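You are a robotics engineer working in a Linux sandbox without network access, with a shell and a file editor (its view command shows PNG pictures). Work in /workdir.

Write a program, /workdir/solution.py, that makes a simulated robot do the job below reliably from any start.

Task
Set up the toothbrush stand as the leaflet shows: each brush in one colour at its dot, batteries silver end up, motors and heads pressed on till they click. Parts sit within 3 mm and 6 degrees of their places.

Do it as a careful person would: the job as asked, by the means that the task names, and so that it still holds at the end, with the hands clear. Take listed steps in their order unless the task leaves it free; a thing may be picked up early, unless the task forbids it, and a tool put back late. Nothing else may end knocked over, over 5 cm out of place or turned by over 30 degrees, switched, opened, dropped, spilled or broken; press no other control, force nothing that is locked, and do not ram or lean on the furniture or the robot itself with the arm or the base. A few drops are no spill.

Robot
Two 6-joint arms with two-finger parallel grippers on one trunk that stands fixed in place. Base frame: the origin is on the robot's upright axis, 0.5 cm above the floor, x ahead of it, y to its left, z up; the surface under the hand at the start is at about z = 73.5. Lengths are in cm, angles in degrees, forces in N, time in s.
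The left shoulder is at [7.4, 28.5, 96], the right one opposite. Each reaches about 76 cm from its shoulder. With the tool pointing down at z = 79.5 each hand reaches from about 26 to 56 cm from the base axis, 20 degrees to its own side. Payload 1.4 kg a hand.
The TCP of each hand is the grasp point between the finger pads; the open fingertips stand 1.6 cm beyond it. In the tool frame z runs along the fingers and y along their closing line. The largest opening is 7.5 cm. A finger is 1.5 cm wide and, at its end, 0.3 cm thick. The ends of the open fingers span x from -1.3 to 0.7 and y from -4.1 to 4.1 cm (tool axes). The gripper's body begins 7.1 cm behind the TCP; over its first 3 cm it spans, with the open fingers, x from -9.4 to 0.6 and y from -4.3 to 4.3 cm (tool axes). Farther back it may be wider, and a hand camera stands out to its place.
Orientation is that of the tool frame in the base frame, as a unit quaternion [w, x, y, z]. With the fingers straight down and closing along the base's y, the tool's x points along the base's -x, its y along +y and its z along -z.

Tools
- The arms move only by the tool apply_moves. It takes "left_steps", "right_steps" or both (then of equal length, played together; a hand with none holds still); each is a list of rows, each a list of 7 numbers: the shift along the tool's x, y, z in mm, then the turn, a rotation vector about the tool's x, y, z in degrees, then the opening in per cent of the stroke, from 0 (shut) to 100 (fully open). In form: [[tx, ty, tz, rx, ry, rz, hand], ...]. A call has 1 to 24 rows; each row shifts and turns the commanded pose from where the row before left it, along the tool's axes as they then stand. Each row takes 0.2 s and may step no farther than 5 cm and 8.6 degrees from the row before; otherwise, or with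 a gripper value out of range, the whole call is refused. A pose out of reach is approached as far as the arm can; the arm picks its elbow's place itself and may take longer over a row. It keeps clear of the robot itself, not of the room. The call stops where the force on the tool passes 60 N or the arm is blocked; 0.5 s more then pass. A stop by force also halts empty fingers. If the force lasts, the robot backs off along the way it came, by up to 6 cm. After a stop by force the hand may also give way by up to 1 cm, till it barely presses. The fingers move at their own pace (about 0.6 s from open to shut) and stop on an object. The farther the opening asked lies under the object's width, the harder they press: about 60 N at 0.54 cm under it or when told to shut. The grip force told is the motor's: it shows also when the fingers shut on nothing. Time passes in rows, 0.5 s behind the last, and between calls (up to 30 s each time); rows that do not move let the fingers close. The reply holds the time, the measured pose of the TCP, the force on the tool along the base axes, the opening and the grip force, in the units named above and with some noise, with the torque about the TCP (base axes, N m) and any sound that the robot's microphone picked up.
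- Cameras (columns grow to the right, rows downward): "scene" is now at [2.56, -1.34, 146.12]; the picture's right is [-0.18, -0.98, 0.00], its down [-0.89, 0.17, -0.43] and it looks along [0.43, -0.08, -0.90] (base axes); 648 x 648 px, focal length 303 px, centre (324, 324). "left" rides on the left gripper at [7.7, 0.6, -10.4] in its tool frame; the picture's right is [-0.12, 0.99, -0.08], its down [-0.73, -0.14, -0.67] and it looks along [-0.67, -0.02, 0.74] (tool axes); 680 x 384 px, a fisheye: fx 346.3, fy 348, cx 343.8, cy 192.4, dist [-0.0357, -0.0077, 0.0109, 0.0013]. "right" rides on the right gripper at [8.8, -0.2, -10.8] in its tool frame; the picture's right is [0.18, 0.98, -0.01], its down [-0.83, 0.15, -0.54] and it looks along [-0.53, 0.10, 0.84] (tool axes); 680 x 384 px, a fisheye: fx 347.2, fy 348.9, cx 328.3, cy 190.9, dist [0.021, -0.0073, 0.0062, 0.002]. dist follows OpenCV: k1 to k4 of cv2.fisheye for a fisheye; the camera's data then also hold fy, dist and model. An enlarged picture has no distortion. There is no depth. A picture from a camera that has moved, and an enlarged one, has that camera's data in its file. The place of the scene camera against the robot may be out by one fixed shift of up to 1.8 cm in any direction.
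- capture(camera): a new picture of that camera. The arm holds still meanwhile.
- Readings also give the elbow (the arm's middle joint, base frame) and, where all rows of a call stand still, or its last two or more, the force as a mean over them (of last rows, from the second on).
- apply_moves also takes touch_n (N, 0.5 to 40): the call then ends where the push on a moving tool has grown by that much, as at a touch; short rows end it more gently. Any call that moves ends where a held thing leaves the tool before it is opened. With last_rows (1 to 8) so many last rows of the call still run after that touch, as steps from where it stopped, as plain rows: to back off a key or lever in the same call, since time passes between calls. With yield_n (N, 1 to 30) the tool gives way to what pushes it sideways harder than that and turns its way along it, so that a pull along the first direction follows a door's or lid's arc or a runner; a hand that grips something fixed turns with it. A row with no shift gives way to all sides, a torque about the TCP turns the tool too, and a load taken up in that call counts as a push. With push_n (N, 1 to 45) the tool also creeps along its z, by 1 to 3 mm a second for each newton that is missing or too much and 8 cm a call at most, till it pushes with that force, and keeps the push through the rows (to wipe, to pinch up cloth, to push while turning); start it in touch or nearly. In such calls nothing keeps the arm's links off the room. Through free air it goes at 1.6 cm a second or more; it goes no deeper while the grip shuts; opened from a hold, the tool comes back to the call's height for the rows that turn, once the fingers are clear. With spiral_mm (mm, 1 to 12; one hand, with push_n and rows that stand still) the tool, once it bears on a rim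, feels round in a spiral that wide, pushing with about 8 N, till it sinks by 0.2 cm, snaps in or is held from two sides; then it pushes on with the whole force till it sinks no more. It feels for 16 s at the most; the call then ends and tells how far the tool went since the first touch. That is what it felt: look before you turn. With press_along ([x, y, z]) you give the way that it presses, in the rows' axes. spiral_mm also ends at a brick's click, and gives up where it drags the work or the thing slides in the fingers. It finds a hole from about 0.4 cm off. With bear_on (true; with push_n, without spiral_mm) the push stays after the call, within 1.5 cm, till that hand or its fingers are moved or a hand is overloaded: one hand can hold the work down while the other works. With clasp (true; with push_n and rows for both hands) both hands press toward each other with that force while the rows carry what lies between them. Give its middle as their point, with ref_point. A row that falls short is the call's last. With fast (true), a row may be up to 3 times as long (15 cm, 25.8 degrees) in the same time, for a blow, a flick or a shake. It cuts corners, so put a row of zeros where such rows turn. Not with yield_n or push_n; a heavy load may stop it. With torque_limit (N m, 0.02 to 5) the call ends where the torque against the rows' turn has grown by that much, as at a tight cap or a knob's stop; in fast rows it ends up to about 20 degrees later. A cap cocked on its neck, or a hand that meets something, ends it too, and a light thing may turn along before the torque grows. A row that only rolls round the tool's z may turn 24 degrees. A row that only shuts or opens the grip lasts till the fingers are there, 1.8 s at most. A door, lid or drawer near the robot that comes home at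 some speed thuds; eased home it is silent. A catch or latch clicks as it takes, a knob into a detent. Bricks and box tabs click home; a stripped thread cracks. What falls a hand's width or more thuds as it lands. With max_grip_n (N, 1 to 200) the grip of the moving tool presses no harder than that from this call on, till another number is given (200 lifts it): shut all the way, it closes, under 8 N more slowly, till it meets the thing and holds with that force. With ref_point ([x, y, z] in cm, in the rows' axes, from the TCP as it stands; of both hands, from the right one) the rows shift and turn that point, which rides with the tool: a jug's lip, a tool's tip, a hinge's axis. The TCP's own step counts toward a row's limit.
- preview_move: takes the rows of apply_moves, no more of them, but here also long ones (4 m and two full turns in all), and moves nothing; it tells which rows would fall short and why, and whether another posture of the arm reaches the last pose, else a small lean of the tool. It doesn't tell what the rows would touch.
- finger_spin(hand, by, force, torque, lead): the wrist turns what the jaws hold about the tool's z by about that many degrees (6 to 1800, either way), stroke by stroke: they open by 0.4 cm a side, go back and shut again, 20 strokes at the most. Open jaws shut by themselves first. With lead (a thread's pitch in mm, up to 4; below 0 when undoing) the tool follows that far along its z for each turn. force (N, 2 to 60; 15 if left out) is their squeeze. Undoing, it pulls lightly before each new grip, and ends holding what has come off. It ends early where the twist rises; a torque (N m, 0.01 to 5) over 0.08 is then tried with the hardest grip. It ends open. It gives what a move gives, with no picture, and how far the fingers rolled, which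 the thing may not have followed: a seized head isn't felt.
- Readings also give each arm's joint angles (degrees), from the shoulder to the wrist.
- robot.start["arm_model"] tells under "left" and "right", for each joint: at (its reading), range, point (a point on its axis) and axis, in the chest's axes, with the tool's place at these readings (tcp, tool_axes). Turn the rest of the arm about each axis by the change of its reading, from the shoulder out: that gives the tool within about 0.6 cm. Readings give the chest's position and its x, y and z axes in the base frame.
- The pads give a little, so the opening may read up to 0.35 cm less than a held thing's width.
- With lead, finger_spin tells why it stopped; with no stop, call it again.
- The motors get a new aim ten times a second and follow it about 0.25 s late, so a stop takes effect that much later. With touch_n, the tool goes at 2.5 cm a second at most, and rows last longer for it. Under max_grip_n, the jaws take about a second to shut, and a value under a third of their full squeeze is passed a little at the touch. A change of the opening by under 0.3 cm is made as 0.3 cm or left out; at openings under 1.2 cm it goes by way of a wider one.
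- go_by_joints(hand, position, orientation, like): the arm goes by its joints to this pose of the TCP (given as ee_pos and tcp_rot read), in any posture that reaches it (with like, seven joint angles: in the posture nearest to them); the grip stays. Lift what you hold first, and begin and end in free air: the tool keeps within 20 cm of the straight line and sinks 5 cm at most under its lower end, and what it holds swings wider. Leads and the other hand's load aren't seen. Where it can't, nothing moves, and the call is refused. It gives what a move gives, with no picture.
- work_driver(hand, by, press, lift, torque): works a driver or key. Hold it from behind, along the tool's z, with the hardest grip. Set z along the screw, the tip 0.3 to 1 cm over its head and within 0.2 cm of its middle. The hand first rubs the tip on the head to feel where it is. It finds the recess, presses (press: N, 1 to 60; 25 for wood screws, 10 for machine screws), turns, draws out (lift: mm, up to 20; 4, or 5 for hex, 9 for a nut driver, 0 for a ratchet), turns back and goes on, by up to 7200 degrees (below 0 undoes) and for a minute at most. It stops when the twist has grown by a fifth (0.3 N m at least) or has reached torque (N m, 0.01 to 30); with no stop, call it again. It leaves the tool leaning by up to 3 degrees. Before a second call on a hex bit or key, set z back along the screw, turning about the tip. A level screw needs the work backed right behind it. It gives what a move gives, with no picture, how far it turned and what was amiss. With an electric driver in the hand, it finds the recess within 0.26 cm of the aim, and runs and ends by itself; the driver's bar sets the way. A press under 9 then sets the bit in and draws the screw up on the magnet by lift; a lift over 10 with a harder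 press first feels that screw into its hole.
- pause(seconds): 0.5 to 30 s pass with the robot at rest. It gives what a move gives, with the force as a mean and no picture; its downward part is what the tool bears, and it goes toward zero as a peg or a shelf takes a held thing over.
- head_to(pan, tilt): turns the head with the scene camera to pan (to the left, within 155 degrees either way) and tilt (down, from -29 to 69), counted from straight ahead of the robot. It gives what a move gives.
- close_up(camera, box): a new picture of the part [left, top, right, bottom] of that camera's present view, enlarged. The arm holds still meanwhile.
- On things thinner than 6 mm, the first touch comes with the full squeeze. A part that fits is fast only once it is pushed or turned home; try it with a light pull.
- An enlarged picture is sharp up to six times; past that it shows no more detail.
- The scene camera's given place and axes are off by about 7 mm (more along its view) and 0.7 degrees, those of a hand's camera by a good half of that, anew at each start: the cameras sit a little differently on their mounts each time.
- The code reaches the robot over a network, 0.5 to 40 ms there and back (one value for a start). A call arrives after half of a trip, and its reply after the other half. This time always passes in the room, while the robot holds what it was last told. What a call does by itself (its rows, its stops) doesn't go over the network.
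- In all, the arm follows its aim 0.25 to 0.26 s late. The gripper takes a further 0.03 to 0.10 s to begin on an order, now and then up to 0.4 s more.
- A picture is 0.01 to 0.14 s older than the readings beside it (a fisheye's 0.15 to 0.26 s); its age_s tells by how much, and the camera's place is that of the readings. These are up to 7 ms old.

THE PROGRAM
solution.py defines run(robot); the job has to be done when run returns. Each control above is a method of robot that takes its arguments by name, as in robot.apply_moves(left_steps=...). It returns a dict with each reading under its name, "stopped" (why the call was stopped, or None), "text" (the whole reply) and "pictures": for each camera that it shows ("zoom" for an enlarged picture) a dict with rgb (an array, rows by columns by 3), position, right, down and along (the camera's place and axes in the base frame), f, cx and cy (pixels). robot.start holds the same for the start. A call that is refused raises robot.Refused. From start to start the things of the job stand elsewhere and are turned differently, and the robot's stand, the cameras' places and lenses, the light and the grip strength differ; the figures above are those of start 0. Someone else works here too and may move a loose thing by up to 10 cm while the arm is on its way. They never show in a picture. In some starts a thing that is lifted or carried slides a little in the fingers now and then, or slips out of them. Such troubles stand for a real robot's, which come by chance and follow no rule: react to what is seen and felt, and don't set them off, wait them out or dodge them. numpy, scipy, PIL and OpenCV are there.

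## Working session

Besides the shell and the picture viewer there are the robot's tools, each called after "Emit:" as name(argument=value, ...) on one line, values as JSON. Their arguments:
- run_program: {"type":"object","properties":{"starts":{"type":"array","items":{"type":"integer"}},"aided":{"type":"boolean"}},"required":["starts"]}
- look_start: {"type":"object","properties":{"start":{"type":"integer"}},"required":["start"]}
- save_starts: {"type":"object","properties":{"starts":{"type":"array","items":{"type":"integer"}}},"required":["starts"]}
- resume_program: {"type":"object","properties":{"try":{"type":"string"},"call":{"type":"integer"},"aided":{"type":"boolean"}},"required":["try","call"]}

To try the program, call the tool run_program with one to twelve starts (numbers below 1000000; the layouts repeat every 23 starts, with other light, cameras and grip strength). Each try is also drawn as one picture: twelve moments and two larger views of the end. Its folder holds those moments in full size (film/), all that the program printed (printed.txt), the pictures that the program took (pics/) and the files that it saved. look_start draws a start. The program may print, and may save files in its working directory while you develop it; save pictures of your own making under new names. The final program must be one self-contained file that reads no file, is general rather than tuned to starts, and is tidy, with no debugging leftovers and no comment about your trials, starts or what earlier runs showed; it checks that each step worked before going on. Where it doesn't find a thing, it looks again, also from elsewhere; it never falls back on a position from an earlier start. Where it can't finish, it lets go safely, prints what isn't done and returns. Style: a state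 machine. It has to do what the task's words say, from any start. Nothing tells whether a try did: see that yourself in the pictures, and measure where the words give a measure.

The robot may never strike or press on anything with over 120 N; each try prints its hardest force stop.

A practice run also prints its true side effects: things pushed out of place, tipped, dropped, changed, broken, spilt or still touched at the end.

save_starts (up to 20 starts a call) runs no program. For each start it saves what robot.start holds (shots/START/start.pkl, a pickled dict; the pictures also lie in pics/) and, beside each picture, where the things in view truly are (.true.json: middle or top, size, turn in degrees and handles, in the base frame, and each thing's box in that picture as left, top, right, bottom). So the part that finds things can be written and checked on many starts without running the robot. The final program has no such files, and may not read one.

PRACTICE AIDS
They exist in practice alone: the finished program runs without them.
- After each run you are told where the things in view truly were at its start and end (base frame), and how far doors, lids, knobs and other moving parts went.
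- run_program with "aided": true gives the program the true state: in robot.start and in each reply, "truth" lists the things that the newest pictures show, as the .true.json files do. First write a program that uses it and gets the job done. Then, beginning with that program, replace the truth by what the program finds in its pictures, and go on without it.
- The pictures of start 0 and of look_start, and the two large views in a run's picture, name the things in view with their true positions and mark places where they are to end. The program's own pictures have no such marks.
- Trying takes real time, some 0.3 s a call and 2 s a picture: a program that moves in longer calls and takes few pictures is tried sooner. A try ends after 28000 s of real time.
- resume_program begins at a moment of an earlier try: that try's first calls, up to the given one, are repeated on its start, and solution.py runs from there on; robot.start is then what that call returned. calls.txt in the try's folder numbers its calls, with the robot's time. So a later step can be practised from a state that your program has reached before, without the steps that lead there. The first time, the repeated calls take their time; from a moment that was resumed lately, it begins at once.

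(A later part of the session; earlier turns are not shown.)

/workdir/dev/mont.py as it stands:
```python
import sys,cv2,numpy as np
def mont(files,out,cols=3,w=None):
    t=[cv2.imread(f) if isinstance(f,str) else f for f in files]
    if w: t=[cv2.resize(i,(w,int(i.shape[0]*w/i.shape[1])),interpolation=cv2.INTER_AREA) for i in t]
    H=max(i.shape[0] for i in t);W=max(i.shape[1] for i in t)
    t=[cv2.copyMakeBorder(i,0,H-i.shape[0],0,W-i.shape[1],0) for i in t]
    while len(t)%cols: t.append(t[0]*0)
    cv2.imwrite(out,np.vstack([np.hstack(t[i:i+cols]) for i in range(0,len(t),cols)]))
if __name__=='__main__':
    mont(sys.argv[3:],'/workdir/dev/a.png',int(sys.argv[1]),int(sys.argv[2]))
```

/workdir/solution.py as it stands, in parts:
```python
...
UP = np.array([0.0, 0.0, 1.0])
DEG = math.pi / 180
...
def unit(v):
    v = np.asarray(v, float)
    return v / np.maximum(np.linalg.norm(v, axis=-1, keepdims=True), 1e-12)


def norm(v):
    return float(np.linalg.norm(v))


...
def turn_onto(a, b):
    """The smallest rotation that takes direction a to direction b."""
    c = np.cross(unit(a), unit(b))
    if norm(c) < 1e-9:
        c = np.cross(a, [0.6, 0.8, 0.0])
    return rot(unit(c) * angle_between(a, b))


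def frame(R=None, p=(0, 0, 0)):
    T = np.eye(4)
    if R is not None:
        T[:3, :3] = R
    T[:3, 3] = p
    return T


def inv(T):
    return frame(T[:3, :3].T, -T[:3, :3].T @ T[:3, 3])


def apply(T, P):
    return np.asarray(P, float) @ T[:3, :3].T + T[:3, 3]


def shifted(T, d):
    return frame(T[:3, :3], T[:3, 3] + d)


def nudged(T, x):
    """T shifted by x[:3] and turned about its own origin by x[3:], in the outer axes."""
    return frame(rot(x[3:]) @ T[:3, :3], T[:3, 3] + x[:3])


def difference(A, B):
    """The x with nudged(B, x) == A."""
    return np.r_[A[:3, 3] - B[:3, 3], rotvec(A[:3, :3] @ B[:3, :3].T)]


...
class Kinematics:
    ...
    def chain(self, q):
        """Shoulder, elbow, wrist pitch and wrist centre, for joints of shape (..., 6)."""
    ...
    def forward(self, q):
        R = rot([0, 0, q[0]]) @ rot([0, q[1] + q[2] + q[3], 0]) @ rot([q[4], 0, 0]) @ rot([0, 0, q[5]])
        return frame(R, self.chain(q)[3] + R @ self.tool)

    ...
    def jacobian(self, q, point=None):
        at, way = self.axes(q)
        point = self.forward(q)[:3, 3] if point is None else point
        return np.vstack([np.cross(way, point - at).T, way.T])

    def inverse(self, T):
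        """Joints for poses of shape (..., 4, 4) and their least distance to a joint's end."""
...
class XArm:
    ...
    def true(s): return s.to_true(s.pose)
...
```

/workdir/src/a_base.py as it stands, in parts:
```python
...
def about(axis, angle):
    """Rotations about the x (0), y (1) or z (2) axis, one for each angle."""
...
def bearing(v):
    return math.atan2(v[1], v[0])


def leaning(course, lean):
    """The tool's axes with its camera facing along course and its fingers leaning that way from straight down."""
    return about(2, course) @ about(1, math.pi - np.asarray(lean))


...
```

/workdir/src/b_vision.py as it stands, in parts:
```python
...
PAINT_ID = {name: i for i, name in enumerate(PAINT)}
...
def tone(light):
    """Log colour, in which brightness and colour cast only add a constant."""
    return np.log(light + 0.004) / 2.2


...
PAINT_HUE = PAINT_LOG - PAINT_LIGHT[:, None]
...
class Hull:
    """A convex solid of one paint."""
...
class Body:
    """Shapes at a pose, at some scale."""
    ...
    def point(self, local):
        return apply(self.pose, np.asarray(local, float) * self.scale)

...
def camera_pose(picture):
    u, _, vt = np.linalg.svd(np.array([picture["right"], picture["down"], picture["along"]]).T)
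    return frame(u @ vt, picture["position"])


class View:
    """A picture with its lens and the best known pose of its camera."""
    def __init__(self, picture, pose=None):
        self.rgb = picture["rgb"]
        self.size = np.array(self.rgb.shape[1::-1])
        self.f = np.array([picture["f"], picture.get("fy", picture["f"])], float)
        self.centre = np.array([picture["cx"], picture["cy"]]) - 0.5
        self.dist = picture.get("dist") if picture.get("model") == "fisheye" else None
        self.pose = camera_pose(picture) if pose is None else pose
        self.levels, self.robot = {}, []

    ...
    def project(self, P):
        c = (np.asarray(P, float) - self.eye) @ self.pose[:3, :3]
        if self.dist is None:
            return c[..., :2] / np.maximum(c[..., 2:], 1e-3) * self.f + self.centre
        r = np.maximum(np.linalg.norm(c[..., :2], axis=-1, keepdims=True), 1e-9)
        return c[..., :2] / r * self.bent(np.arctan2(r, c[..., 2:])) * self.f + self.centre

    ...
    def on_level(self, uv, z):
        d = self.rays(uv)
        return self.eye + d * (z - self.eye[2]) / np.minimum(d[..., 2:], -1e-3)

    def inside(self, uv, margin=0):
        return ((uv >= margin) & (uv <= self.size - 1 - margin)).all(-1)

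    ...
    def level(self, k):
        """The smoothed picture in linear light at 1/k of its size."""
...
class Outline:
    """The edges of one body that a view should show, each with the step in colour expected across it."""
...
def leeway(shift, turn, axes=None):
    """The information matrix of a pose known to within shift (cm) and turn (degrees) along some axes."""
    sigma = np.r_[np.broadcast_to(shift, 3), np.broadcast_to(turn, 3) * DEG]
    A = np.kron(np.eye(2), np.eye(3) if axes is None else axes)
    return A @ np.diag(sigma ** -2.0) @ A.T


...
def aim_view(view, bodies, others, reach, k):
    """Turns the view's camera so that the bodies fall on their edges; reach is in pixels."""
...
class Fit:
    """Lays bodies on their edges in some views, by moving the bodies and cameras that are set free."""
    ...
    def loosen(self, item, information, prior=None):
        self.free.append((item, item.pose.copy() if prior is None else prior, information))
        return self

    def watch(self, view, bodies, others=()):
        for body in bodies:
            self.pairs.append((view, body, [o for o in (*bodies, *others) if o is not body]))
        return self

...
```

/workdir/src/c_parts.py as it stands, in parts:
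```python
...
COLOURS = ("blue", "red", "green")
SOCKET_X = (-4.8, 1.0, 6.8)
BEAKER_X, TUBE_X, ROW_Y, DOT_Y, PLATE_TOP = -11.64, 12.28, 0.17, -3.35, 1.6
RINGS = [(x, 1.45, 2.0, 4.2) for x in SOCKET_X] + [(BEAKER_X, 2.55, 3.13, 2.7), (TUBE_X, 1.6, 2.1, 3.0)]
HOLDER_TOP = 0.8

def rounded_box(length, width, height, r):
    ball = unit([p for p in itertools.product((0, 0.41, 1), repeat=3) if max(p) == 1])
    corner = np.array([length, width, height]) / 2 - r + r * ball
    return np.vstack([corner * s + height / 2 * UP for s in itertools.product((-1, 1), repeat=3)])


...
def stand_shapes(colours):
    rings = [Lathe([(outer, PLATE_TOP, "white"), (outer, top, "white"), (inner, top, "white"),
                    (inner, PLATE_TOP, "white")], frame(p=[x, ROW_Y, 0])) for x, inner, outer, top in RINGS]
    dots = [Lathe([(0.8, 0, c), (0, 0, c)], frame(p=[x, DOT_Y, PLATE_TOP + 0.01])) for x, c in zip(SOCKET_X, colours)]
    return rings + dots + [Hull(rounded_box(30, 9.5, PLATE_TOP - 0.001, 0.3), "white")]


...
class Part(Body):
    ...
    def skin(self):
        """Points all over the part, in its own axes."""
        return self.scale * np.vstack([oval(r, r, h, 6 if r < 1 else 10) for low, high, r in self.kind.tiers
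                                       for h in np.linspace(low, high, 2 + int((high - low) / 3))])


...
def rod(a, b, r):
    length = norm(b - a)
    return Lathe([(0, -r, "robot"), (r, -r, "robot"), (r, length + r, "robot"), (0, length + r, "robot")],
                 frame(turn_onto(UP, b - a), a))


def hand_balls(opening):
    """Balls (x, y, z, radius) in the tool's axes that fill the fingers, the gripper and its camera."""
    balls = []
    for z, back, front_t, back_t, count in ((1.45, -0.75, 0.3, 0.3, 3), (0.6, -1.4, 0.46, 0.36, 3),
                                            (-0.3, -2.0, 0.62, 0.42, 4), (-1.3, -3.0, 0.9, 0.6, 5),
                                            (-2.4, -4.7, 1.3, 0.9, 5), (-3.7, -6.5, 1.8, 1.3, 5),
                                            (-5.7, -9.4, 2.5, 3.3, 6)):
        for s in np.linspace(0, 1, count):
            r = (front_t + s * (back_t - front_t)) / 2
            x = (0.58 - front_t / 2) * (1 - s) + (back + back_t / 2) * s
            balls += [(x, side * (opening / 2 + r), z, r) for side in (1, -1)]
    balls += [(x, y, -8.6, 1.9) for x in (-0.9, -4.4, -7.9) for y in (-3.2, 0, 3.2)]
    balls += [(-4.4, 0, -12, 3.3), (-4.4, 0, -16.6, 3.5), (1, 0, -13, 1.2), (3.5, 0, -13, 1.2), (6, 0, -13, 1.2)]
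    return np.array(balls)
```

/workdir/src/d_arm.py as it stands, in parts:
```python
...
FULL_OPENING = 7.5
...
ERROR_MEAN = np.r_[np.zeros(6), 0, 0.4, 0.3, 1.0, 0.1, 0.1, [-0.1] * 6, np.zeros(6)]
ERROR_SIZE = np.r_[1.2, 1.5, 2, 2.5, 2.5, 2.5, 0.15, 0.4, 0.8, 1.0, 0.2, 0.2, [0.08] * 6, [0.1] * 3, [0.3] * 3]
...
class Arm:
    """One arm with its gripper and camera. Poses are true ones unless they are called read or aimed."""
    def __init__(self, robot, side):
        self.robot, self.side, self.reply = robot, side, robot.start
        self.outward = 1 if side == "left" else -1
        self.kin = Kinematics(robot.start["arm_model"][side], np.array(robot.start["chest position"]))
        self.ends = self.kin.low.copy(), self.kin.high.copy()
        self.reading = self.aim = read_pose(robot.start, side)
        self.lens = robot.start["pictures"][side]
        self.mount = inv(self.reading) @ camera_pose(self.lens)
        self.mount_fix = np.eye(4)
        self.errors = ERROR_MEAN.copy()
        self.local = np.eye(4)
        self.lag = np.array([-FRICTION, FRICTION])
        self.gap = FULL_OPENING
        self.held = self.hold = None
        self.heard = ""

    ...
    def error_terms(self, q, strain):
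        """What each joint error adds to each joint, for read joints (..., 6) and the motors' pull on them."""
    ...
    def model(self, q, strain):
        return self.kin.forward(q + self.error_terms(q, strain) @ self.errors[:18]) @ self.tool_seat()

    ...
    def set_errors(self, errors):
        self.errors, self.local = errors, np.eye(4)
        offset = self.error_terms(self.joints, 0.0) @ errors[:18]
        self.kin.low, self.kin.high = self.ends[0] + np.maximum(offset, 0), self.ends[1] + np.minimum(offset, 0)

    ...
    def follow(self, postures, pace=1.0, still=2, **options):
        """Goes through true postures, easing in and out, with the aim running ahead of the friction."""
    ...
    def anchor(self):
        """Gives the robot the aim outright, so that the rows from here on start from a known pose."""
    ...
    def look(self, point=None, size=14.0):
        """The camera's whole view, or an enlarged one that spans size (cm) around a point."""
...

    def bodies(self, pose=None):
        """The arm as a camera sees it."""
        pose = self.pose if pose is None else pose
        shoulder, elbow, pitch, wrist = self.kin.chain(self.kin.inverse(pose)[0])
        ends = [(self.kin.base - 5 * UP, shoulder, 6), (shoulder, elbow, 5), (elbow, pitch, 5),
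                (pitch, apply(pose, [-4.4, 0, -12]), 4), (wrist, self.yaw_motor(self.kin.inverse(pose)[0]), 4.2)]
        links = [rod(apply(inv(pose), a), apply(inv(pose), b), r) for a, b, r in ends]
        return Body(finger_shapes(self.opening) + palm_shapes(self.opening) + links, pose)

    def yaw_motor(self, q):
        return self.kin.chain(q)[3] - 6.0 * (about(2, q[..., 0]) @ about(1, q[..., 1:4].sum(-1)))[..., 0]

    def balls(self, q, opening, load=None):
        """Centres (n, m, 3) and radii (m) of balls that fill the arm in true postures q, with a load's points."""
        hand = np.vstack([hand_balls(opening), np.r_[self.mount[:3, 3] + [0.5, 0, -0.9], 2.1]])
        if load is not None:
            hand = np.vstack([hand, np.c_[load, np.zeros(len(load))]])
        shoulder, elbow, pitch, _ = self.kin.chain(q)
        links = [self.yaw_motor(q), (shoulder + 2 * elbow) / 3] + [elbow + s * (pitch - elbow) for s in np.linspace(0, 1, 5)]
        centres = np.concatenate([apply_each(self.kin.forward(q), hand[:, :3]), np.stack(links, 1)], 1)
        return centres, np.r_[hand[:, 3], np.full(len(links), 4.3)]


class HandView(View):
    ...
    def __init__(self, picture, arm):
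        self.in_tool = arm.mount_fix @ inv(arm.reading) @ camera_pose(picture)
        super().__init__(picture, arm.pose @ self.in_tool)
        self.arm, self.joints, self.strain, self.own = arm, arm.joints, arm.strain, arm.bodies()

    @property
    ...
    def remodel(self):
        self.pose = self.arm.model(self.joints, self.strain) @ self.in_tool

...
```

```bash
cd /workdir && df -h . | tail -1 && python3 - <<'EOF'
s=open('/workdir/src/d_arm.py').read()
s=s.replace('''        self.in_tool = arm.mount_fix @ inv(arm.reading) @ camera_pose(picture)
        super().__init__(picture, arm.pose @ self.in_tool)
        self.arm, self.joints, self.strain, self.own = arm, arm.joints, arm.strain, arm.bodies()
''','''        self.arm, self.joints, self.strain, self.own = arm, arm.joints, arm.strain, arm.body()
        self.mount = inv(arm.reading) @ camera_pose(picture)
        super().__init__(picture, arm.pose @ self.in_tool)
        self.robot = [*TRUNK, arm.other.body()]

    @property
    def in_tool(self):
        return self.arm.mount_fix @ self.mount
''')
s=s.replace('''    def bodies(self, pose=None):
        """The arm as a camera sees it."""
        pose = self.pose if pose is None else pose
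        shoulder, elbow, pitch, wrist = self.kin.chain(self.kin.inverse(pose)[0])''','''    def body(self, pose=None):
        """The arm as a camera sees it."""
        pose = self.pose if pose is None else pose
        q = self.kin.inverse(pose)[0]
        shoulder, elbow, pitch, wrist = self.kin.chain(q)''').replace("self.yaw_motor(self.kin.inverse(pose)[0])","self.yaw_motor(q)")
s=s.replace("self.held = self.hold = None","self.held = self.hold = self.other = None")
open('/workdir/src/d_arm.py','w').write(s)
s=open('/workdir/src/c_parts.py').read()
s=s.replace('''def hand_balls(''','''SHELF = frame(p=[4.5, 0, 84.5]), (23.5, 88, 5)    # the plate that carries the arms: its underside and size
TRUNK = [Body([Hull(rounded_box(*SHELF[1], 0.1), "robot")], SHELF[0]), Body([rod(89 * UP, 135 * UP, 3.5)], np.eye(4))]


def hand_balls(''')
open('/workdir/src/c_parts.py','w').write(s)
EOF
cat > src/e_space.py <<'EOF'


# -------------------------------------------------------------- free space

FAR = 3.5    # clearances over this aren't told apart


class Space:
    """What an arm has to keep clear of: a floor, and boxes and cylinders."""

    def __init__(self, floor, other=None):
        self.floor, self.solids = floor, []
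        self.box(*SHELF)
        self.cylinder(frame(p=[0, 0, 60]), 4, 80)
        for y in (-30, 30):
            self.cylinder(frame(p=[6, y, 89]), 6, 10)
        if other:
            self.arm(other, other.posture)

    def box(self, foot, size):
        self.add(foot, np.array(size) / 2, False)

    def cylinder(self, foot, radius, height):
        self.add(foot, np.array([radius, radius, height / 2]), True)

    def add(self, foot, half, rounded):
        middle = foot @ frame(p=half * UP)
        self.solids.append((middle, half, rounded, np.abs(middle[:3, :3]) @ half + FAR))

    def part(self, part):
        for low, high, r in part.scale * np.array(part.kind.tiers):
            self.cylinder(part.pose @ frame(p=low * UP), r, high - low)

    def arm(self, arm, q):
        T = arm.kin.forward(q)
        shoulder, elbow, pitch, wrist = arm.kin.chain(q)
        self.box(T @ frame(p=[-4.4, 0, -11]), (12, arm.opening + 9, 14))
        self.box(T @ frame(p=[2, 0, -16]), (20, 8, 8))
        for a, b in ((shoulder, elbow), (elbow, pitch), (pitch, wrist), (wrist, arm.yaw_motor(q))):
            self.cylinder(frame(turn_onto(UP, b - a), a - 4 * unit(b - a)), 5.5, norm(b - a) + 8)

    def clearances(self, arm, q, opening, load=None):
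        """For each posture, the arm's least distance from the solids, and from the floor."""
        centres, radii = arm.balls(q, opening, load)
        P, r = centres.reshape(-1, 3), np.tile(radii, len(q))
        x, y, z = np.ascontiguousarray(P.T)
        least = np.full(len(P), FAR)
        for middle, half, rounded, reach in self.solids:
            c = middle[:3, 3]
            i = np.flatnonzero(np.abs(y - c[1]) < reach[1] + r)
            i = i[(np.abs(x[i] - c[0]) < reach[0] + r[i]) & (np.abs(z[i] - c[2]) < reach[2] + r[i])]
            if len(i):
                d = np.abs((P[i] - c) @ middle[:3, :3])
                d = np.c_[np.hypot(d[:, 0], d[:, 1]), d[:, 2]] - half[1:] if rounded else d - half
                away = np.linalg.norm(np.maximum(d, 0), axis=1) + np.minimum(d.max(1), 0)
                least[i] = np.minimum(least[i], away - r[i])
        shoulder, elbow = arm.kin.chain(q)[:2]
        camera, upper = (arm.kin.forward(q) @ arm.mount)[:, :3, 3] - shoulder, unit(elbow - shoulder)
        own = np.linalg.norm(camera - np.maximum((camera * upper).sum(1), 0)[:, None] * upper, axis=1) - 7
        return np.minimum(least.reshape(len(q), -1).min(1), own), (centres[..., 2] - radii).min(1) - self.floor

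    def clearance(self, arm, q, opening, load=None):
        return np.minimum(*self.clearances(arm, q, opening, load))

    def route(self, arm, goal, start=None):
        """Postures that take the arm and its load to the goal: straight up, across, and straight down."""
        start = arm.posture if start is None else start
        load = apply(arm.hold, arm.held.skin()) if arm.held else None
        opening = arm.opening if arm.held else max(arm.gap, arm.opening)
        kin, chance = arm.kin, np.random.default_rng(1)

        def clear(q):
            return self.clearance(arm, q, opening, load)

        def nearest(T):
            q = kin.inverse(T)[0]
            return np.clip(q, kin.low + np.array([2, 2, 14, 2, 2, 2]) * DEG, kin.high - 2 * DEG)

        def column(q):
            qs = np.vstack([q, nearest(shifted(kin.forward(q), np.arange(1, 17)[:, None] * 1.5 * UP))])
            room = clear(np.vstack([qs, (qs[1:] + qs[:-1]) / 2]))
            good = np.minimum(room[1:len(qs)], room[len(qs):]) >= min(room[0] - 0.12, 0.5)
            return qs[:1 + int(np.cumprod(good).sum())]

        ends = [column(start), column(goal)]
        first, count = len(ends[0]), len(ends[0]) + len(ends[1])
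        for need, extra in ((2.0, 0), (2.0, 40), (1.0, 80), (0.4, 120)):
            mix = chance.uniform(-0.3, 1.3, (extra + 1, 1)).clip(0, 1)
            spread = chance.uniform([-14, -14, 0], [10, 14, 24], (extra + 1, 3)) * chance.uniform(0.2, 1, (extra + 1, 1))
            vias = nearest(shifted(kin.forward(start + mix * (goal - start)), spread))
            vias[::5, 1:5] = np.radians([-5, 90, 65, 0])
            nodes = np.vstack([*ends, vias])
            spots = np.c_[kin.forward(nodes)[:, :3, 3], nodes * [10, 10, 10, 10, 10, 8]]
            cost = np.linalg.norm(spots[:, None] - spots, axis=2) + 1e-6
            known = np.abs(np.arange(len(nodes))[:, None] - np.arange(len(nodes))) == 1
            known[count:], known[:, count:], known[first - 1, first], known[first, first - 1] = False, False, False, False
            free = clear(nodes) >= need
            graph = np.where(known, cost, (cost + 2) * (free[:, None] & free))
            for _ in range(150):
                before = dijkstra(graph, indices=0, return_predecessors=True)[1]
                if before[first] < 0:
                    break
                path = [first]
                while path[0]:
                    path.insert(0, before[path[0]])
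                for a, b in zip(path, path[1:]):
                    if not known[a, b] and clear(np.linspace(nodes[a], nodes[b], 3 + int(cost[a, b]))).min() < need - 0.05:
                        graph[a, b] = graph[b, a] = 0
                        break
                    known[a, b] = True
                else:
                    return nodes[path[1:]]
        return None
EOF
cat > src/f_see.py <<'EOF'


# ---------------------------------------------------------- finding things

VIVID = ("red", "green", "blue", "teal", "yellow")
WIDE_STAGES = ((3, 10), (2, 8), (2, 6), (2, 4), (1, 3), (1, 2))


def paint_map(view):
    """For each pixel the vivid paint that it shows, or 0."""
    if view.paints is None:
        tones = tone(view.level(1))
        light = tones.mean(2)
        hue = tones - light[..., None]
        plain = (light > np.percentile(light[::4, ::4], 30)) & (np.linalg.norm(hue, axis=2) < 0.45)
        hue -= np.median(hue[::4, ::4][plain[::4, ::4]], axis=0)
        ids = np.array([PAINT_ID[c] for c in VIVID])
        likeness = hue @ unit(PAINT_HUE[ids]).T.astype(np.float32)
        view.paints = np.where(likeness.max(2) > 0.32, ids[likeness.argmax(2)], 0).astype(np.uint8)
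    return view.paints


def blobs(mask, least=12):
    """The pixels (column, row) of each patch in a mask."""
    _, labels, stats, _ = cv2.connectedComponentsWithStats(mask.astype(np.uint8))
    return [np.argwhere(labels[y:y + h, x:x + w] == i)[:, ::-1] + [x, y]
            for i, (x, y, w, h, area) in enumerate(stats) if i and area >= least]


def find_stand(view, level):
    """Looks for three dots in a row and lays the stand on them. Returns it, or None."""
    dots = []
    for colour in COLOURS:
        for pixels in blobs(paint_map(view) == PAINT_ID[colour]):
            flat = view.on_level(pixels, level + PLATE_TOP)
            small, large = 2 * np.sqrt(np.abs(np.linalg.eigvalsh(np.cov(flat[:, :2].T))))
            if 0.5 < small and large < min(1.2, 1.5 * small):
                dots.append((colour, flat.mean(0)))
    given, best = view.pose, (0.45, None)
    for (ca, a), (cb, b), (cc, c) in itertools.permutations(dots, 3):
        if len({ca, cb, cc}) == 3 and 8.5 < norm(c - a) < 14.5 and norm(b - (a + c) / 2) < 0.6:
            scale = norm(c - a) / (SOCKET_X[2] - SOCKET_X[0])
            pose = frame(about(2, bearing(c - a)), b) @ frame(p=-scale * np.array([SOCKET_X[1], DOT_Y, PLATE_TOP]))
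            stand = Body(stand_shapes((ca, cb, cc)), pose, scale)
            stand.colours = ca, cb, cc
            share = Fit().loosen(view, leeway(2, 4)).watch(view, [stand], view.screens).solve(WIDE_STAGES).share(stand)
            view.pose, best = given, max(best, (share, stand), key=lambda found: found[0])
    return best[1]


def sight_stand(view, stand, others=(), reach=45):
    """Sets the view's pose by the stand. Returns how well that pins it down, or None where it doesn't."""
    given = view.pose
    if view.inside(view.project(stand.point([[x, 0, top] for x, _, _, top in RINGS]))).sum() >= 3:
        aim_view(view, [stand], [*view.screens, *others], reach, 3)
        fit = Fit().loosen(view, leeway(2, 6), given).watch(view, [stand], [*view.screens, *others]).solve(WIDE_STAGES)
        log('sight', fit.support[id(stand)], difference(view.pose, given) / np.repeat([1, DEG], 3))  #DBG
        if fit.share(stand) > 0.5 and fit.support[id(stand)][0] > 60:
            return fit.spread(view)
    view.pose = given
    return None


def fix_mount(arm, views):
    """Finds where the hand's camera really sits, from the fingers in its pictures."""
    found = []
    for view in views:
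        seen = View(arm.lens | {"rgb": view.rgb}, view.mount)
        fingers, palm = Body(view.own.shapes[:4], np.eye(4)), Body(view.own.shapes[4:5], np.eye(4))
        aim_view(seen, [fingers], [palm], 30, 3)
        fit = Fit().loosen(seen, leeway(0.4, 0.12), view.mount).watch(seen, [fingers], [palm])
        share = fit.solve(((3, 14), *WIDE_STAGES)).share(fingers)
        found.append((share, difference(seen.pose, view.mount)))
    top = max(share for share, _ in found)
    fix = np.median([x for share, x in found if share > 0.8 * top], axis=0)
    log('mount', arm.side, np.array([share for share, _ in found]), fix / np.repeat([1, DEG], 3))  #DBG
    arm.mount_fix = nudged(arm.mount, fix) @ inv(arm.mount)


class Calibration:
    """Works out both arms' joint errors, and the stand's place and size, from sightings of the stand."""

    def __init__(self, arms, stand):
        self.arms, self.stand, self.sightings = arms, stand, []

    def add(self, view, spread):
        seen = inv(self.stand.pose) @ view.pose
        seen[:3, 3] /= self.stand.scale
        weight = np.linalg.inv(3 * spread + np.linalg.inv(leeway(0.07, 0.2)))
        self.sightings.append((view.arm, view.joints, view.strain, view.mount, seen, weight))

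    def solve(self):
        stand, n = self.stand, len(ERROR_MEAN)
        x = np.r_[self.arms[0].errors, self.arms[1].errors, stand.pose[:3, 3], bearing(stand.pose[:3, 0]), stand.scale]
        mean = np.r_[ERROR_MEAN, ERROR_MEAN, x[-5:-3], TABLE, x[-2], 0.97]
        prior = np.diag(np.r_[ERROR_SIZE, ERROR_SIZE, 10, 10, 1, 1, 0.05] ** -2.0)
        for trust in (1e4, 1e3, 100, 30, 20, 20):
            H, g = prior.copy(), prior @ (mean - x)
            for arm, q, strain, mount, seen, weight in self.sightings:
                tool = arm.model(q, strain)
                modelled = tool @ arm.mount_fix @ mount
                measured = stand.pose @ frame(seen[:3, :3], seen[:3, 3] * stand.scale)
                eye, R, lever = modelled[:3, 3], tool[:3, :3], measured[:3, 3] - stand.pose[:3, 3]
                J = np.zeros((6, len(x)))
                own = J[:, n * self.arms.index(arm):]
                own[:, :18] = arm.kin.jacobian(q, eye) @ arm.error_terms(q, strain)
                own[:3, 18:21], own[:3, 21:n], own[3:, 21:n] = R, np.cross(R.T, eye - tool[:3, 3]).T * DEG, R * DEG
                J[:3, -5:-2], J[:, -2], J[:3, -1] = -np.eye(3), -np.r_[np.cross(UP, lever), UP], -lever / stand.scale
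                miss = difference(measured, modelled)
                W = weight / (1 + miss @ weight @ miss / trust)
                H, g = H + J.T @ W @ J, g + J.T @ W @ miss
            x = x + np.linalg.solve(H, g)
            for i, arm in enumerate(self.arms):
                arm.set_errors(x[n * i:n * i + n])
            stand.pose, stand.scale = frame(about(2, x[-2]), x[-5:-2]), x[-1]
        log('calibration', len(self.sightings), x[-5:-2], x[-2] / DEG, '%.3f' % x[-1], 'sd', np.sqrt(np.diag(np.linalg.inv(H)))[-5:] * [1, 1, 1, 57, 100], x[:6], x[n:n + 6])  #DBG
EOF
sed -i 's/self.levels, self.robot = {}, \[\]/self.levels, self.paints, self.robot = {}, None, []/' src/b_vision.py
sed -i 's/^HOLDER_TOP = 0.8/HOLDER_TOP = 0.8\nTABLE = 73.5    # about where the table is; the stand tells it exactly/' src/c_parts.py
cat > src/h_job.py <<'EOF'


# --------------------------------------------------------------- the job

class Job:
    def __init__(self, robot):
        self.robot = robot
        self.arms = [Arm(robot, side) for side in ("left", "right")]
        self.arms[0].other, self.arms[1].other = self.arms[::-1]
        self.views = []

    def blind_space(self, arm):
        space = Space(TABLE + 15, arm.other)
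        space.box(frame(p=[63, 0, TABLE]), (22, 200, 30))
        for y in (-60, 60):
            space.box(frame(p=[30, y, TABLE]), (100, 20, 80))
        return space

    def side_pose(self, arm, x, y, z, course, lean):
        return frame(leaning(arm.outward * course * DEG, lean * DEG), [x, arm.outward * y, z])

    def survey(self):
        for arm in self.arms:
            arm.follow([arm.kin.inverse(self.side_pose(arm, *REST))[0]])
            arm.anchor()
        scene = View(self.robot.capture(camera="scene")["pictures"]["scene"])
        scene.robot = [*TRUNK, *(arm.body() for arm in self.arms)]
        for arm in self.arms:
            for spot in SWEEP + (REST,):
                arm.follow([arm.kin.inverse(self.side_pose(arm, *spot))[0]], still=3)
                self.views.append(arm.look())
            fix_mount(arm, [v for v in self.views if v.arm is arm])
        stands = [s for s in (find_stand(v, TABLE) for v in self.views) if s]
        log('stands', [(s.pose[:2, 3], round(s.scale, 2)) for s in stands])  #DBG
        self.stand = min(stands, key=lambda s: sum(norm(s.pose - t.pose) + 20 * abs(s.scale - t.scale) for t in stands))
        self.calibration = Calibration(self.arms, self.stand)
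        for reach in (45, 20):
            self.calibration.sightings.clear()
            for view in self.views:
                view.remodel()
                spread = sight_stand(view, self.stand, reach=reach)
                if spread is not None:
                    self.calibration.add(view, spread)
            self.calibration.solve()
        for arm in self.arms:
            space = self.blind_space(arm)
            q = outlooks(arm, self.stand.point(3 * UP), (22, 28, 34, 42, 50), (-20, -10, 0, 10, 20, 30, 40), (-25, 0, 25))
            q = q[space.clearance(arm, q, FULL_OPENING) > 2]
            used = [s[1] for s in self.calibration.sightings if s[0] is arm] or [arm.joints]
            chosen = []
            for _ in range(6):
                chosen.append(q[np.linalg.norm((q[:, None] - (used + chosen)) * [2, 1.5, 1, 1, 1, 0.6], axis=2).min(1).argmax()])
            for goal in sorted(chosen, key=lambda c: c[5] * arm.outward):
                path = space.route(arm, goal)
                if path is None: log('no path'); continue
                arm.follow(path, still=3)
                view = arm.look()
                self.views.append(view)
                spread = sight_stand(view, self.stand, reach=30)
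                if spread is not None:
                    self.calibration.add(view, spread)
            arm.follow(space.route(arm, arm.kin.inverse(self.side_pose(arm, *REST))[0]))
        self.calibration.solve()
        self.scene = scene


REST = (26, 32, 97, -80, 15)
SWEEP = ((33, 13, 96, -55, 5), (37, 18, 101, -15, 25), (38, 30, 101, 25, 25), (32, 30, 96, 0, 3), (33, 32, 96, 65, 12), (27, 32, 96, 105, 20))


def outlooks(arm, point, reaches, leans, asides=(0,), tilt=28):
    """True postures from which the hand's camera has the point in the open part of its view."""
    course, lean, reach, aside = (g.ravel() for g in np.meshgrid(np.arange(-180, 180, 15), leans, reaches, asides))
    R = leaning(course * DEG, lean * DEG)
    ray = (about(1, -tilt * DEG) @ about(0, aside * DEG))[..., 2]
    T = frame(R, point - (R @ (arm.mount[:3, 3] + reach[:, None] * ray)[..., None])[..., 0])
    q, room = arm.kin.inverse(T)
    return q[(room > 3 * DEG) & (np.abs(q[:, 0]) < 110 * DEG)]


def run(robot):
    robot = Recorder(robot)  #DBG
    job = Job(robot)
    robot.job = job  #DBG
    job.survey()
EOF
cat > src/z_dbg.py <<'EOF'


import pickle, time
np.set_printoptions(precision=2, suppress=True, linewidth=200)
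DBG = dict(n=0, file=None, t0=time.time())


def log(*a):
    if DBG['file'] is None:
        DBG['file'] = open('log.txt', 'w')
    print('[%d]' % DBG['n'], *[('%.2f' % x if isinstance(x, float) else x) for x in a], file=DBG['file'], flush=True)


class Recorder:
    def __init__(s, robot):
        s.r, s.start, s.Refused = robot, robot.start, robot.Refused
        s.f = None if getattr(robot, '__dict__', {}).get('replay') else open('rec.pkl', 'wb')
        DBG['rec'] = s
        s.rec('start', {}, robot.start)

    def rec(s, name, k, r):
        if s.f:
            d = None if r is None else dict(r, pictures={c: {a: b for a, b in p.items() if a != 'rgb'} for c, p in r['pictures'].items()})
            pickle.dump(dict(n=DBG['n'], name=name, k=k, r=d), s.f); s.f.flush()

    def __getattr__(s, name):
        def call(**k):
            DBG['n'] += 1
            try: r = getattr(s.r, name)(**k)
            except s.Refused as e:
                log('REFUSED', name, str(e)[:200]); s.rec(name, k, None); raise
            s.rec(name, k, r)
            extra = [l for l in r['text'].split('\n') if l and not l.startswith(('left_', 'right_', 'time_s', 'chest', 'head pan'))]
            if name not in ('capture', 'close_up') and (extra or r['stopped']): log('REPLY', r['stopped'], extra)
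            return r
        return call
EOF
cat > dev/build.py <<'EOF'
import sys,glob,re
final='final' in sys.argv
out=''
for f in sorted(glob.glob('/workdir/src/*.py')):
    if final and 'z_dbg' in f: continue
    for l in open(f):
        if final and l.rstrip().endswith('#DBG'): continue
        out+=l
for a in sys.argv[1:]:
    if a.endswith('.py'): out+='\n\n'+open(a).read()
open('/workdir/solution.py','w').write(out); compile(out,'solution.py','exec'); print(len(out.split('\n')),'lines')
EOF
cat > dev/lib.py <<'EOF'
import pickle,json,glob,sys,time,os
for _f in sorted(glob.glob('/workdir/src/*.py')): exec(compile(open(_f).read(),_f,'exec'))
sys.path.insert(0,'/workdir/dev')
from mont import mont
DBG['file']=sys.stdout
def quiet(): DBG['file']=open('/dev/null','w')
def draw(view,bodies,others=(),z=1,col=(0,255,255),sp=5):
    im=cv2.resize(view.rgb[:,:,::-1],None,fx=z,fy=z,interpolation=cv2.INTER_CUBIC).copy()
    for b in bodies:
        o=Outline(view,b,[x for x in (*bodies,*others) if x is not b],sp)
        for u in view.project(o.P): cv2.circle(im,tuple(int(x) for x in np.round(((u+.5)*z-.5)*16)),12,col,-1,cv2.LINE_AA,4)
    return im
def records(run):
    out=[]
    with open(run+'/rec.pkl','rb') as f:
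        while True:
            try: out.append(pickle.load(f))
            except EOFError: return out
class End(BaseException): pass
class Replay:
    class Refused(Exception): pass
    def __init__(s,run):
        s.replay=True; s.run=run; s.L=records(run); s.i=0; s.start=s.full(s.L[0])
    def full(s,e):
        r=dict(e['r']); r['pictures']={c:dict(p,rgb=cv2.imread('%s/pics/%03d_%s.png'%(s.run,e['n'],c))[:,:,::-1].copy()) for c,p in r['pictures'].items()}; return r
    def __getattr__(s,name):
        def call(**k):
            s.i+=1
            if s.i>=len(s.L) or s.L[s.i]['name']!=name: raise End(s.i,name)
            if s.L[s.i]['r'] is None: raise s.Refused()
            return s.full(s.L[s.i])
        return call
def truth(start):
    T={}
    for c in('scene','left','right'):
        for t in json.load(open(f'/workdir/shots/{start%23}/pics/000_{c}.true.json'))['things']:
            if 'centre' in t: T[t['name']+(str(round(t['centre'][1])) if t['name']=='battery' else '')]=t
    return T
EOF
cat > dev/t10.py <<'EOF'
exec(open('/workdir/dev/lib.py').read())
class R: start=pickle.load(open('shots/6/start.pkl','rb'))
J=Job(R)
for arm in J.arms[:1]:
    sp=J.blind_space(arm)
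    for spot in SWEEP+(REST,):
        q,m=arm.kin.inverse(J.side_pose(arm,*spot)); print(spot,q/DEG,'%.1f'%(m/DEG),sp.clearances(arm,q[None],7.5))
    q=outlooks(arm,np.array([45,0,76.]),(22, 28, 34, 42, 50), (-20, -10, 0, 10, 20, 30, 40), (-25, 0, 25))
    t=time.time(); c=sp.clearance(arm,q,7.5); print(len(q),(c>2).sum(),time.time()-t)
    t=time.time(); print(sp.route(arm,q[c>2][0])/DEG,time.time()-t)
    t=time.time(); b=arm.body(); arm.pose; print(time.time()-t)
EOF
python3 dev/t10.py
```

```text
/dev/vda        252G  1.6G   80G   2% /
(33, 13, 96, -55, 5) [-34.05  15.01  91.45  68.87   1.79  20.88] 19.1 (array([3.5]), array([5.87]))
(37, 18, 101, -15, 25) [-21.76  -0.    98.68  56.47  -2.85  -6.13] 31.5 (array([3.5]), array([10.85]))
(38, 30, 101, 25, 25) [ -2.5   -1.41  99.79  59.15 -11.25 -25.26] 28.9 (array([3.5]), array([10.85]))
(32, 30, 96, 0, 3) [  0.01   4.38 104.17  68.45   0.     0.01] 19.6 (array([3.5]), array([5.88]))
(33, 32, 96, 65, 12) [  5.79  -0.95 108.97  65.78 -10.29 -58.65] 22.2 (array([3.5]), array([5.84]))
(27, 32, 96, 105, 20) [   1.37  -11.2   118.15   77.95  -19.41 -104.47] 10.0 (array([3.5]), array([5.84]))
(26, 32, 97, -80, 15) [  5.88 -15.96 119.25  75.6   14.96  85.74] 12.4 (array([3.5]), array([6.84]))
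664 130 0.00910329818725586Traceback (most recent call last):
  File "/workdir/dev/t10.py", line 10, in <module>
    t=time.time(); print(sp.route(arm,q[c>2][0])/DEG,time.time()-t)
                         ~~~~~~~~~~~~~~~~~~~~~~~^~~~
TypeError: unsupported operand type(s) for /: 'NoneType' and 'float'
```

```bash
cd /workdir && sed -i 's/print(sp.route(arm,q\[c>2\]\[0\])/print(sp.route(arm,q[c>2][0],arm.kin.inverse(J.side_pose(arm,*REST))[0])/' dev/t10.py && python3 dev/t10.py | tail -4 && python3 dev/build.py
```

```text
(26, 32, 97, -80, 15) [  5.88 -15.96 119.25  75.6   14.96  85.74] 12.4 (array([3.5]), array([6.84]))
664 130 0.01090383529663086
[[-43.62   9.66 109.89  54.59 -19.16 107.37]] 0.00507044792175293
0.0029425621032714844
1404 lines
```

Emit:
run_program(starts=[6,22], aided=true)

```text
start 6: the program ran to its end; ended at 124 s after 64 calls; force stops 0; side effects: none; picture: runs/010_start6/film.png
truly, at the start (base frame, cm): toothbrush stand middle [44.9, 0.6, 75.6], turned -89.0 degrees; blue brush handle middle [46.1, 38.4, 77.2], turned -179.0 degrees; battery middle [56.5, -9.5, 76.0], turned 152.0 degrees; red brush handle middle [31.0, 11.6, 77.2], turned 131.0 degrees; battery middle [33.7, -37.1, 76.0], turned 107.0 degrees; green brush handle middle [46.6, 18.9, 77.2], turned -134.0 degrees; battery middle [61.2, -15.6, 76.0], turned -111.0 degrees; yellow rinsing beaker middle [55.6, -0.2, 77.9], turned -4.0 degrees; teal toothpaste tube middle [45.0, -37.4, 79.4], turned -35.0 degrees; blue brush motor middle [60.2, 25.5, 74.8], turned -174.0 degrees; blue brush head middle [54.8, -29.5, 77.5], turned -99.0 degrees; red brush motor middle [45.0, 29.5, 74.8], turned -150.0 degrees; red brush head middle [54.5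, -26.1, 77.5], turned -99.0 degrees; green brush motor middle [60.7, 37.0, 74.8], turned -102.0 degrees; green brush head middle [55.8, -32.2, 77.5], turned -95.0 degrees; spares holder middle [53.7, -29.8, 74.6], turned -84.0 degrees
truly, at the end (base frame, cm): toothbrush stand middle [44.9, 0.6, 75.6], turned -89.0 degrees; blue brush handle middle [46.1, 38.4, 77.2], turned -179.0 degrees; battery middle [56.5, -9.5, 76.0], turned 152.0 degrees; red brush handle middle [31.0, 11.6, 77.2], turned 131.0 degrees; battery middle [33.7, -37.1, 76.0], turned 107.0 degrees; green brush handle middle [46.6, 18.9, 77.2], turned -134.0 degrees; battery middle [61.2, -15.6, 76.0], turned -111.0 degrees; yellow rinsing beaker middle [55.6, -0.2, 77.9], turned -4.0 degrees; teal toothpaste tube middle [45.0, -37.4, 79.4], turned -35.0 degrees; blue brush motor middle [60.2, 25.5, 74.8], turned -174.0 degrees; blue brush head middle [54.8, -29.5, 77.5], turned -99.0 degrees; red brush motor middle [45.0, 29.5, 74.8], turned -150.0 degrees; red brush head middle [54.5, -26.1, 77.5], turned -99.0 degrees; green brush motor middle [60.7, 37.0, 74.8], turned -102.0 degrees; green brush head middle [55.8, -32.2, 77.5], turned -95.0 degrees; spares holder middle [53.7, -29.8, 74.6], turned -84.0 degrees

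start 22: the program ran to its end; ended at 121 s after 62 calls; force stops 0; side effects: none; picture: runs/010_start22/film.png
truly, at the start (base frame, cm): toothbrush stand middle [35.5, 20.4, 75.4], turned -37.0 degrees; blue brush handle middle [0.5, 56.7, 76.8], turned -36.0 degrees; battery middle [27.1, 17.1, 75.8], turned 14.0 degrees; red brush handle middle [34.5, -9.3, 76.8], turned -91.0 degrees; battery middle [41.7, 26.4, 75.8], turned -96.0 degrees; green brush handle middle [46.5, 23.0, 76.8], turned -82.0 degrees; battery middle [64.6, -8.9, 75.8], turned -64.0 degrees; yellow rinsing beaker middle [33.7, 59.4, 77.5], turned -155.0 degrees; teal toothpaste tube middle [70.3, 11.2, 78.9], turned -153.0 degrees; blue brush motor middle [19.3, 59.5, 74.6], turned 4.0 degrees; blue brush head middle [56.5, -0.2, 77.2], turned -63.0 degrees; red brush motor middle [38.3, 40.0, 74.6], turned -97.0 degrees; red brush head middle [56.8, 3.0, 77.2], turned -87.0 degrees; green brush motor middle [20.0, 47.9, 74.6], turned 10.0 degrees; green brush head middle [61.2, -1.0, 77.2], turned -66.0 degrees; bathroom door lever middle [51.8, -62.5, 101.4], turned to -0.0 degrees (shut 0.0, open 40.0)
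truly, at the end (base frame, cm): toothbrush stand middle [35.5, 20.4, 75.4], turned -37.0 degrees; blue brush handle middle [0.5, 56.7, 76.8], turned -36.0 degrees; battery middle [27.1, 17.1, 75.8], turned 14.0 degrees; red brush handle middle [34.5, -9.3, 76.8], turned -91.0 degrees; battery middle [41.7, 26.4, 75.8], turned -96.0 degrees; green brush handle middle [46.5, 23.0, 76.8], turned -82.0 degrees; battery middle [64.6, -8.9, 75.8], turned -64.0 degrees; yellow rinsing beaker middle [33.7, 59.4, 77.5], turned -155.0 degrees; teal toothpaste tube middle [70.3, 11.2, 78.9], turned -153.0 degrees; blue brush motor middle [19.3, 59.5, 74.6], turned 4.0 degrees; blue brush head middle [56.5, -0.2, 77.2], turned -63.0 degrees; red brush motor middle [38.3, 40.0, 74.6], turned -97.0 degrees; red brush head middle [56.8, 3.0, 77.2], turned -87.0 degrees; green brush motor middle [20.0, 47.9, 74.6], turned 10.0 degrees; green brush head middle [61.2, -1.0, 77.2], turned -66.0 degrees; toothbrush leaflet middle [58.5, 42.3, 87.6], turned -53.0 degrees
truly, parts that move: bathroom door lever turns from 0 (shut) to 40 (open) degrees: -0 at the start, -0 to -0 on the way, -0 at the end
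```

```bash
cd /workdir && grep -v "sight" runs/010_start6/log.txt | cut -c1-330; grep sight runs/010_start6/log.txt | tail -28; grep -v sight runs/010_start22/log.txt | cut -c1-330; python3 dev/mont.py 4 480 $(ls runs/010_start22/pics/*.png | sed -n 5,20p)
```

```text
[1] REPLY None ["left joints allow a turn about the tool's z of: [30.0, -220.0]"]
[3] REPLY None ["right joints allow a turn about the tool's z of: [220.0, -30.0]"]
[6] REPLY None ["left joints allow a turn about the tool's z of: [100.0, -140.0]"]
[8] REPLY None ["left joints allow a turn about the tool's z of: [130.0, -110.0]"]
[10] REPLY None ["left joints allow a turn about the tool's z of: [150.0, -90.0]"]
[12] REPLY None ["left joints allow a turn about the tool's z of: [120.0, -120.0]"]
[14] REPLY None ["left joints allow a turn about the tool's z of: [190.0, -50.0]"]
[16] REPLY None ["left joints allow a turn about the tool's z of: [240.0, -10.0]"]
[18] REPLY None ["left joints allow a turn about the tool's z of: [60.0, -200.0]"]
[19] REPLY None ["left joints allow a turn about the tool's z of: [30.0, -220.0]"]
[20] mount left [0.89 0.91 0.9  0.79 0.89 0.9  0.5 ] [ 0.37  0.08 -0.49 -0.02 -0.01  0.02]
[21] REPLY None ["right joints allow a turn about the tool's z of: [140.0, -100.0]"]
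[23] REPLY None ["right joints allow a turn about the tool's z of: [110.0, -130.0]"]
[25] REPLY None ["right joints allow a turn about the tool's z of: [90.0, -150.0]"]
[27] REPLY None ["right joints allow a turn about the tool's z of: [120.0, -120.0]"]
[29] REPLY None ["right joints allow a turn about the tool's z of: [50.0, -190.0]"]
[31] REPLY None ["right joints allow a turn about the tool's z of: [10.0, -240.0]"]
[33] REPLY None ["right joints allow a turn about the tool's z of: [200.0, -60.0]"]
[34] REPLY None ["right joints allow a turn about the tool's z of: [220.0, -30.0]"]
[35] mount right [0.98 0.98 0.99 0.87 0.99 0.5  0.98] [-0.17 -0.36  0.4   0.03 -0.03 -0.01]
[35] stands [(array([42.11,  0.21]), 0.99), (array([42.41,  0.14]), 1.0), (array([43.96, -0.98]), 1.07), (array([42.08, -1.11]), 0.96), (array([41.5 ,  0.08]), 0.99)]
[35] calibration 6 [45.73  1.07 72.76] -88.64 1.013 sd [0.42 0.4  0.58 0.56 0.95] [ 0.27 -0.03 -0.72 -0.7  -3.31 -0.98] [ 0.44  0.56 -1.1  -1.55  0.18  1.68]
[35] calibration 7 [45.75  1.46 72.82] -88.18 1.003 sd [0.4  0.38 0.57 0.54 0.84] [ 0.42  0.04 -0.55 -1.11 -3.42 -1.3 ] [ 1.03  1.41 -1.73 -1.76  0.35  1.87]
[36] REPLY None ["left joints allow a turn about the tool's z of: [230.0, -10.0]"]
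[37] REPLY None ["left joints allow a turn about the tool's z of: [230.0, -10.0]"]
[39] REPLY None ["left joints allow a turn about the tool's z of: [40.0, -20.0]"]
[41] REPLY None ["left joints allow a turn about the tool's z of: [230.0, -30.0]"]
[43] REPLY None ["left joints allow a turn about the tool's z of: [70.0, -30.0]"]
[44] REPLY None ["left joints allow a turn about the tool's z of: [70.0, -30.0]"]
[46] REPLY None ["left joints allow a turn about the tool's z of: [10.0, -240.0]"]
[48] REPLY None ["left joints allow a turn about the tool's z of: [10.0, -40.0]"]
[50] REPLY None ["left joints allow a turn about the tool's z of: [30.0, -220.0]"]
[51] REPLY None ["right joints allow a turn about the tool's z of: [0.0, -240.0]"]
[52] REPLY None ["right joints allow a turn about the tool's z of: [0.0, -240.0]"]
[54] REPLY None ["right joints allow a turn about the tool's z of: [20.0, -230.0]"]
[56] REPLY None ["right joints allow a turn about the tool's z of: [40.0, -200.0]"]
[58] REPLY None ["right joints allow a turn about the tool's z of: [110.0, -140.0]"]
[60] REPLY None ["right joints allow a turn about the tool's z of: [120.0, -130.0]"]
[62] REPLY None ["right joints allow a turn about the tool's z of: [240.0, 0.0]"]
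[64] REPLY None ["right joints allow a turn about the tool's z of: [220.0, -30.0]"]
[64] calibration 19 [45.18  0.9  73.19] -88.79 1.010 sd [0.19 0.21 0.38 0.28 0.34] [-0.1  -0.17 -0.21  0.35 -3.43 -1.29] [ 0.36  0.12 -0.31 -0.82 -0.06  1.7 ]
[35] sight [328 430] [-2.57 -1.19  0.45  2.17 -3.61  1.13]
[35] sight [331 411] [-2.52 -1.28  0.17  1.87 -3.25  1.72]
[35] sight [288 381] [-2.49 -1.21  0.66  3.46 -1.67  0.86]
[35] sight [23 43] [-0.74  1.22  0.54  1.07  0.91 -0.61]
[35] sight [301 383] [-2.99  0.88  0.08  1.33 -2.52 -2.43]
[35] sight [273 344] [-2.75  1.09  0.36  1.35 -2.95 -1.93]
[35] sight [232 348] [-4.01  1.29  3.02 -2.35 -1.99 -3.82]
[35] sight [ 53 113] [-2.66 -3.44  2.34  1.42 -0.92 -1.11]
[35] sight [354 478] [-0.13 -0.17  0.05  0.46 -0.32  0.35]
[35] sight [332 411] [-0.31 -0.21 -0.07  0.25 -0.44  0.03]
[35] sight [288 381] [-0.34 -0.21  0.53  0.3   0.08  0.33]
[35] sight [42 62] [-1.5   0.52  1.42  0.66 -0.65  0.4 ]
[35] sight [328 427] [-0.07  0.13  0.03 -0.24 -0.18 -0.26]
[35] sight [270 344] [-0.25  0.3   0.07 -0.4  -0.26 -0.03]
[35] sight [234 348] [-1.65  0.72  3.   -2.24  0.69 -1.86]
[35] sight [ 77 119] [-0.93 -2.71  1.81  0.47  0.32  0.02]
[38] sight [289 379] [-0.05  0.21 -0.5   0.32 -0.48  0.03]
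[40] sight [254 327] [ 0.88  0.29 -0.38  0.83 -0.34  0.25]
[42] sight [290 342] [ 0.68  0.03 -0.3   0.97 -0.2   0.35]
[45] sight [237 318] [-0.87 -0.29  1.05  0.95  0.55  1.09]
[47] sight [196 268] [-1.63  0.78  3.6   1.74  1.64  1.61]
[49] sight [397 459] [-0.81 -0.07  0.02  0.8  -1.85  0.01]
[53] sight [250 336] [-0.02  0.11 -0.22 -0.21  0.09 -0.2 ]
[55] sight [236 297] [ 1.59 -0.32  0.17 -0.99  1.3  -0.25]
[57] sight [329 393] [ 0.88 -0.6   0.34 -0.37  0.7   0.21]
[59] sight [291 386] [ 0.49 -0.14 -0.32 -0.6   0.25  0.01]
[61] sight [230 307] [ 0.48 -0.45 -0.44 -0.57 -0.13 -0.13]
[63] sight [334 357] [-0.32  0.44 -0.32  0.84 -1.41 -0.05]
[1] REPLY None ["left joints allow a turn about the tool's z of: [30.0, -220.0]"]
[3] REPLY None ["right joints allow a turn about the tool's z of: [220.0, -30.0]"]
[6] REPLY None ["left joints allow a turn about the tool's z of: [100.0, -140.0]"]
[8] REPLY None ["left joints allow a turn about the tool's z of: [130.0, -110.0]"]
[10] REPLY None ["left joints allow a turn about the tool's z of: [150.0, -90.0]"]
[12] REPLY None ["left joints allow a turn about the tool's z of: [120.0, -120.0]"]
[14] REPLY None ["left joints allow a turn about the tool's z of: [190.0, -50.0]"]
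[16] REPLY None ["left joints allow a turn about the tool's z of: [240.0, -10.0]"]
[18] REPLY None ["left joints allow a turn about the tool's z of: [60.0, -200.0]"]
[19] REPLY None ["left joints allow a turn about the tool's z of: [30.0, -220.0]"]
[20] mount left [0.71 0.99 0.93 0.99 0.89 0.97 0.71] [ 0.25  0.    0.39 -0.05  0.01  0.02]
[21] REPLY None ["right joints allow a turn about the tool's z of: [140.0, -100.0]"]
[23] REPLY None ["right joints allow a turn about the tool's z of: [110.0, -130.0]"]
[25] REPLY None ["right joints allow a turn about the tool's z of: [90.0, -150.0]"]
[27] REPLY None ["right joints allow a turn about the tool's z of: [120.0, -120.0]"]
[29] REPLY None ["right joints allow a turn about the tool's z of: [50.0, -190.0]"]
[31] REPLY None ["right joints allow a turn about the tool's z of: [10.0, -240.0]"]
[33] REPLY None ["right joints allow a turn about the tool's z of: [190.0, -60.0]"]
[34] REPLY None ["right joints allow a turn about the tool's z of: [220.0, -30.0]"]
[35] mount right [0.4  0.91 0.33 0.89 0.35 0.87 0.39] [-1.08  0.05  1.01 -0.03 -0.06  0.01]
[35] stands [(array([35.44, 20.16]), 0.93)]
[35] calibration 6 [35.74 21.23 72.69] -35.63 0.960 sd [0.36 0.38 0.58 0.74 0.81] [ 0.9  -0.72 -0.9   1.22 -1.56  1.65] [ 1.37 -0.69 -0.3  -1.94  3.97 -0.69]
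[35] calibration 5 [35.31 21.23 72.95] -36.07 0.946 sd [0.38 0.44 0.6  0.89 0.84] [ 0.54 -1.13 -0.52  0.84 -1.56  1.72] [ 1.36  0.27 -0.44 -1.96  3.09 -0.86]
[36] REPLY None ["left joints allow a turn about the tool's z of: [230.0, 0.0]"]
[37] REPLY None ["left joints allow a turn about the tool's z of: [240.0, 0.0]"]
[39] REPLY None ["left joints allow a turn about the tool's z of: [250.0, -10.0]"]
[41] REPLY None ["left joints allow a turn about the tool's z of: [160.0, -20.0]"]
[43] REPLY None ["left joints allow a turn about the tool's z of: [210.0, -30.0]"]
[45] REPLY None ["left joints allow a turn about the tool's z of: [80.0, -150.0]"]
[47] REPLY None ["left joints allow a turn about the tool's z of: [10.0, -220.0]"]
[49] REPLY None ["left joints allow a turn about the tool's z of: [30.0, -220.0]"]
[50] REPLY None ["right joints allow a turn about the tool's z of: [20.0, -70.0]"]
[52] REPLY None ["right joints allow a turn about the tool's z of: [100.0, -140.0]"]
[54] REPLY None ["right joints allow a turn about the tool's z of: [140.0, -110.0]"]
[56] REPLY None ["right joints allow a turn about the tool's z of: [190.0, -60.0]"]
[58] REPLY None ["right joints allow a turn about the tool's z of: [200.0, -40.0]"]
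[60] REPLY None ["right joints allow a turn about the tool's z of: [40.0, 0.0]"]
[62] REPLY None ["right joints allow a turn about the tool's z of: [220.0, -30.0]"]
[62] calibration 15 [34.79 20.86 73.27] -36.22 0.941 sd [0.17 0.19 0.42 0.31 0.37] [ 0.29 -1.02  0.22  1.66 -1.03  1.45] [ 2.34 -0.45 -1.01 -0.1   4.21  0.66]
```

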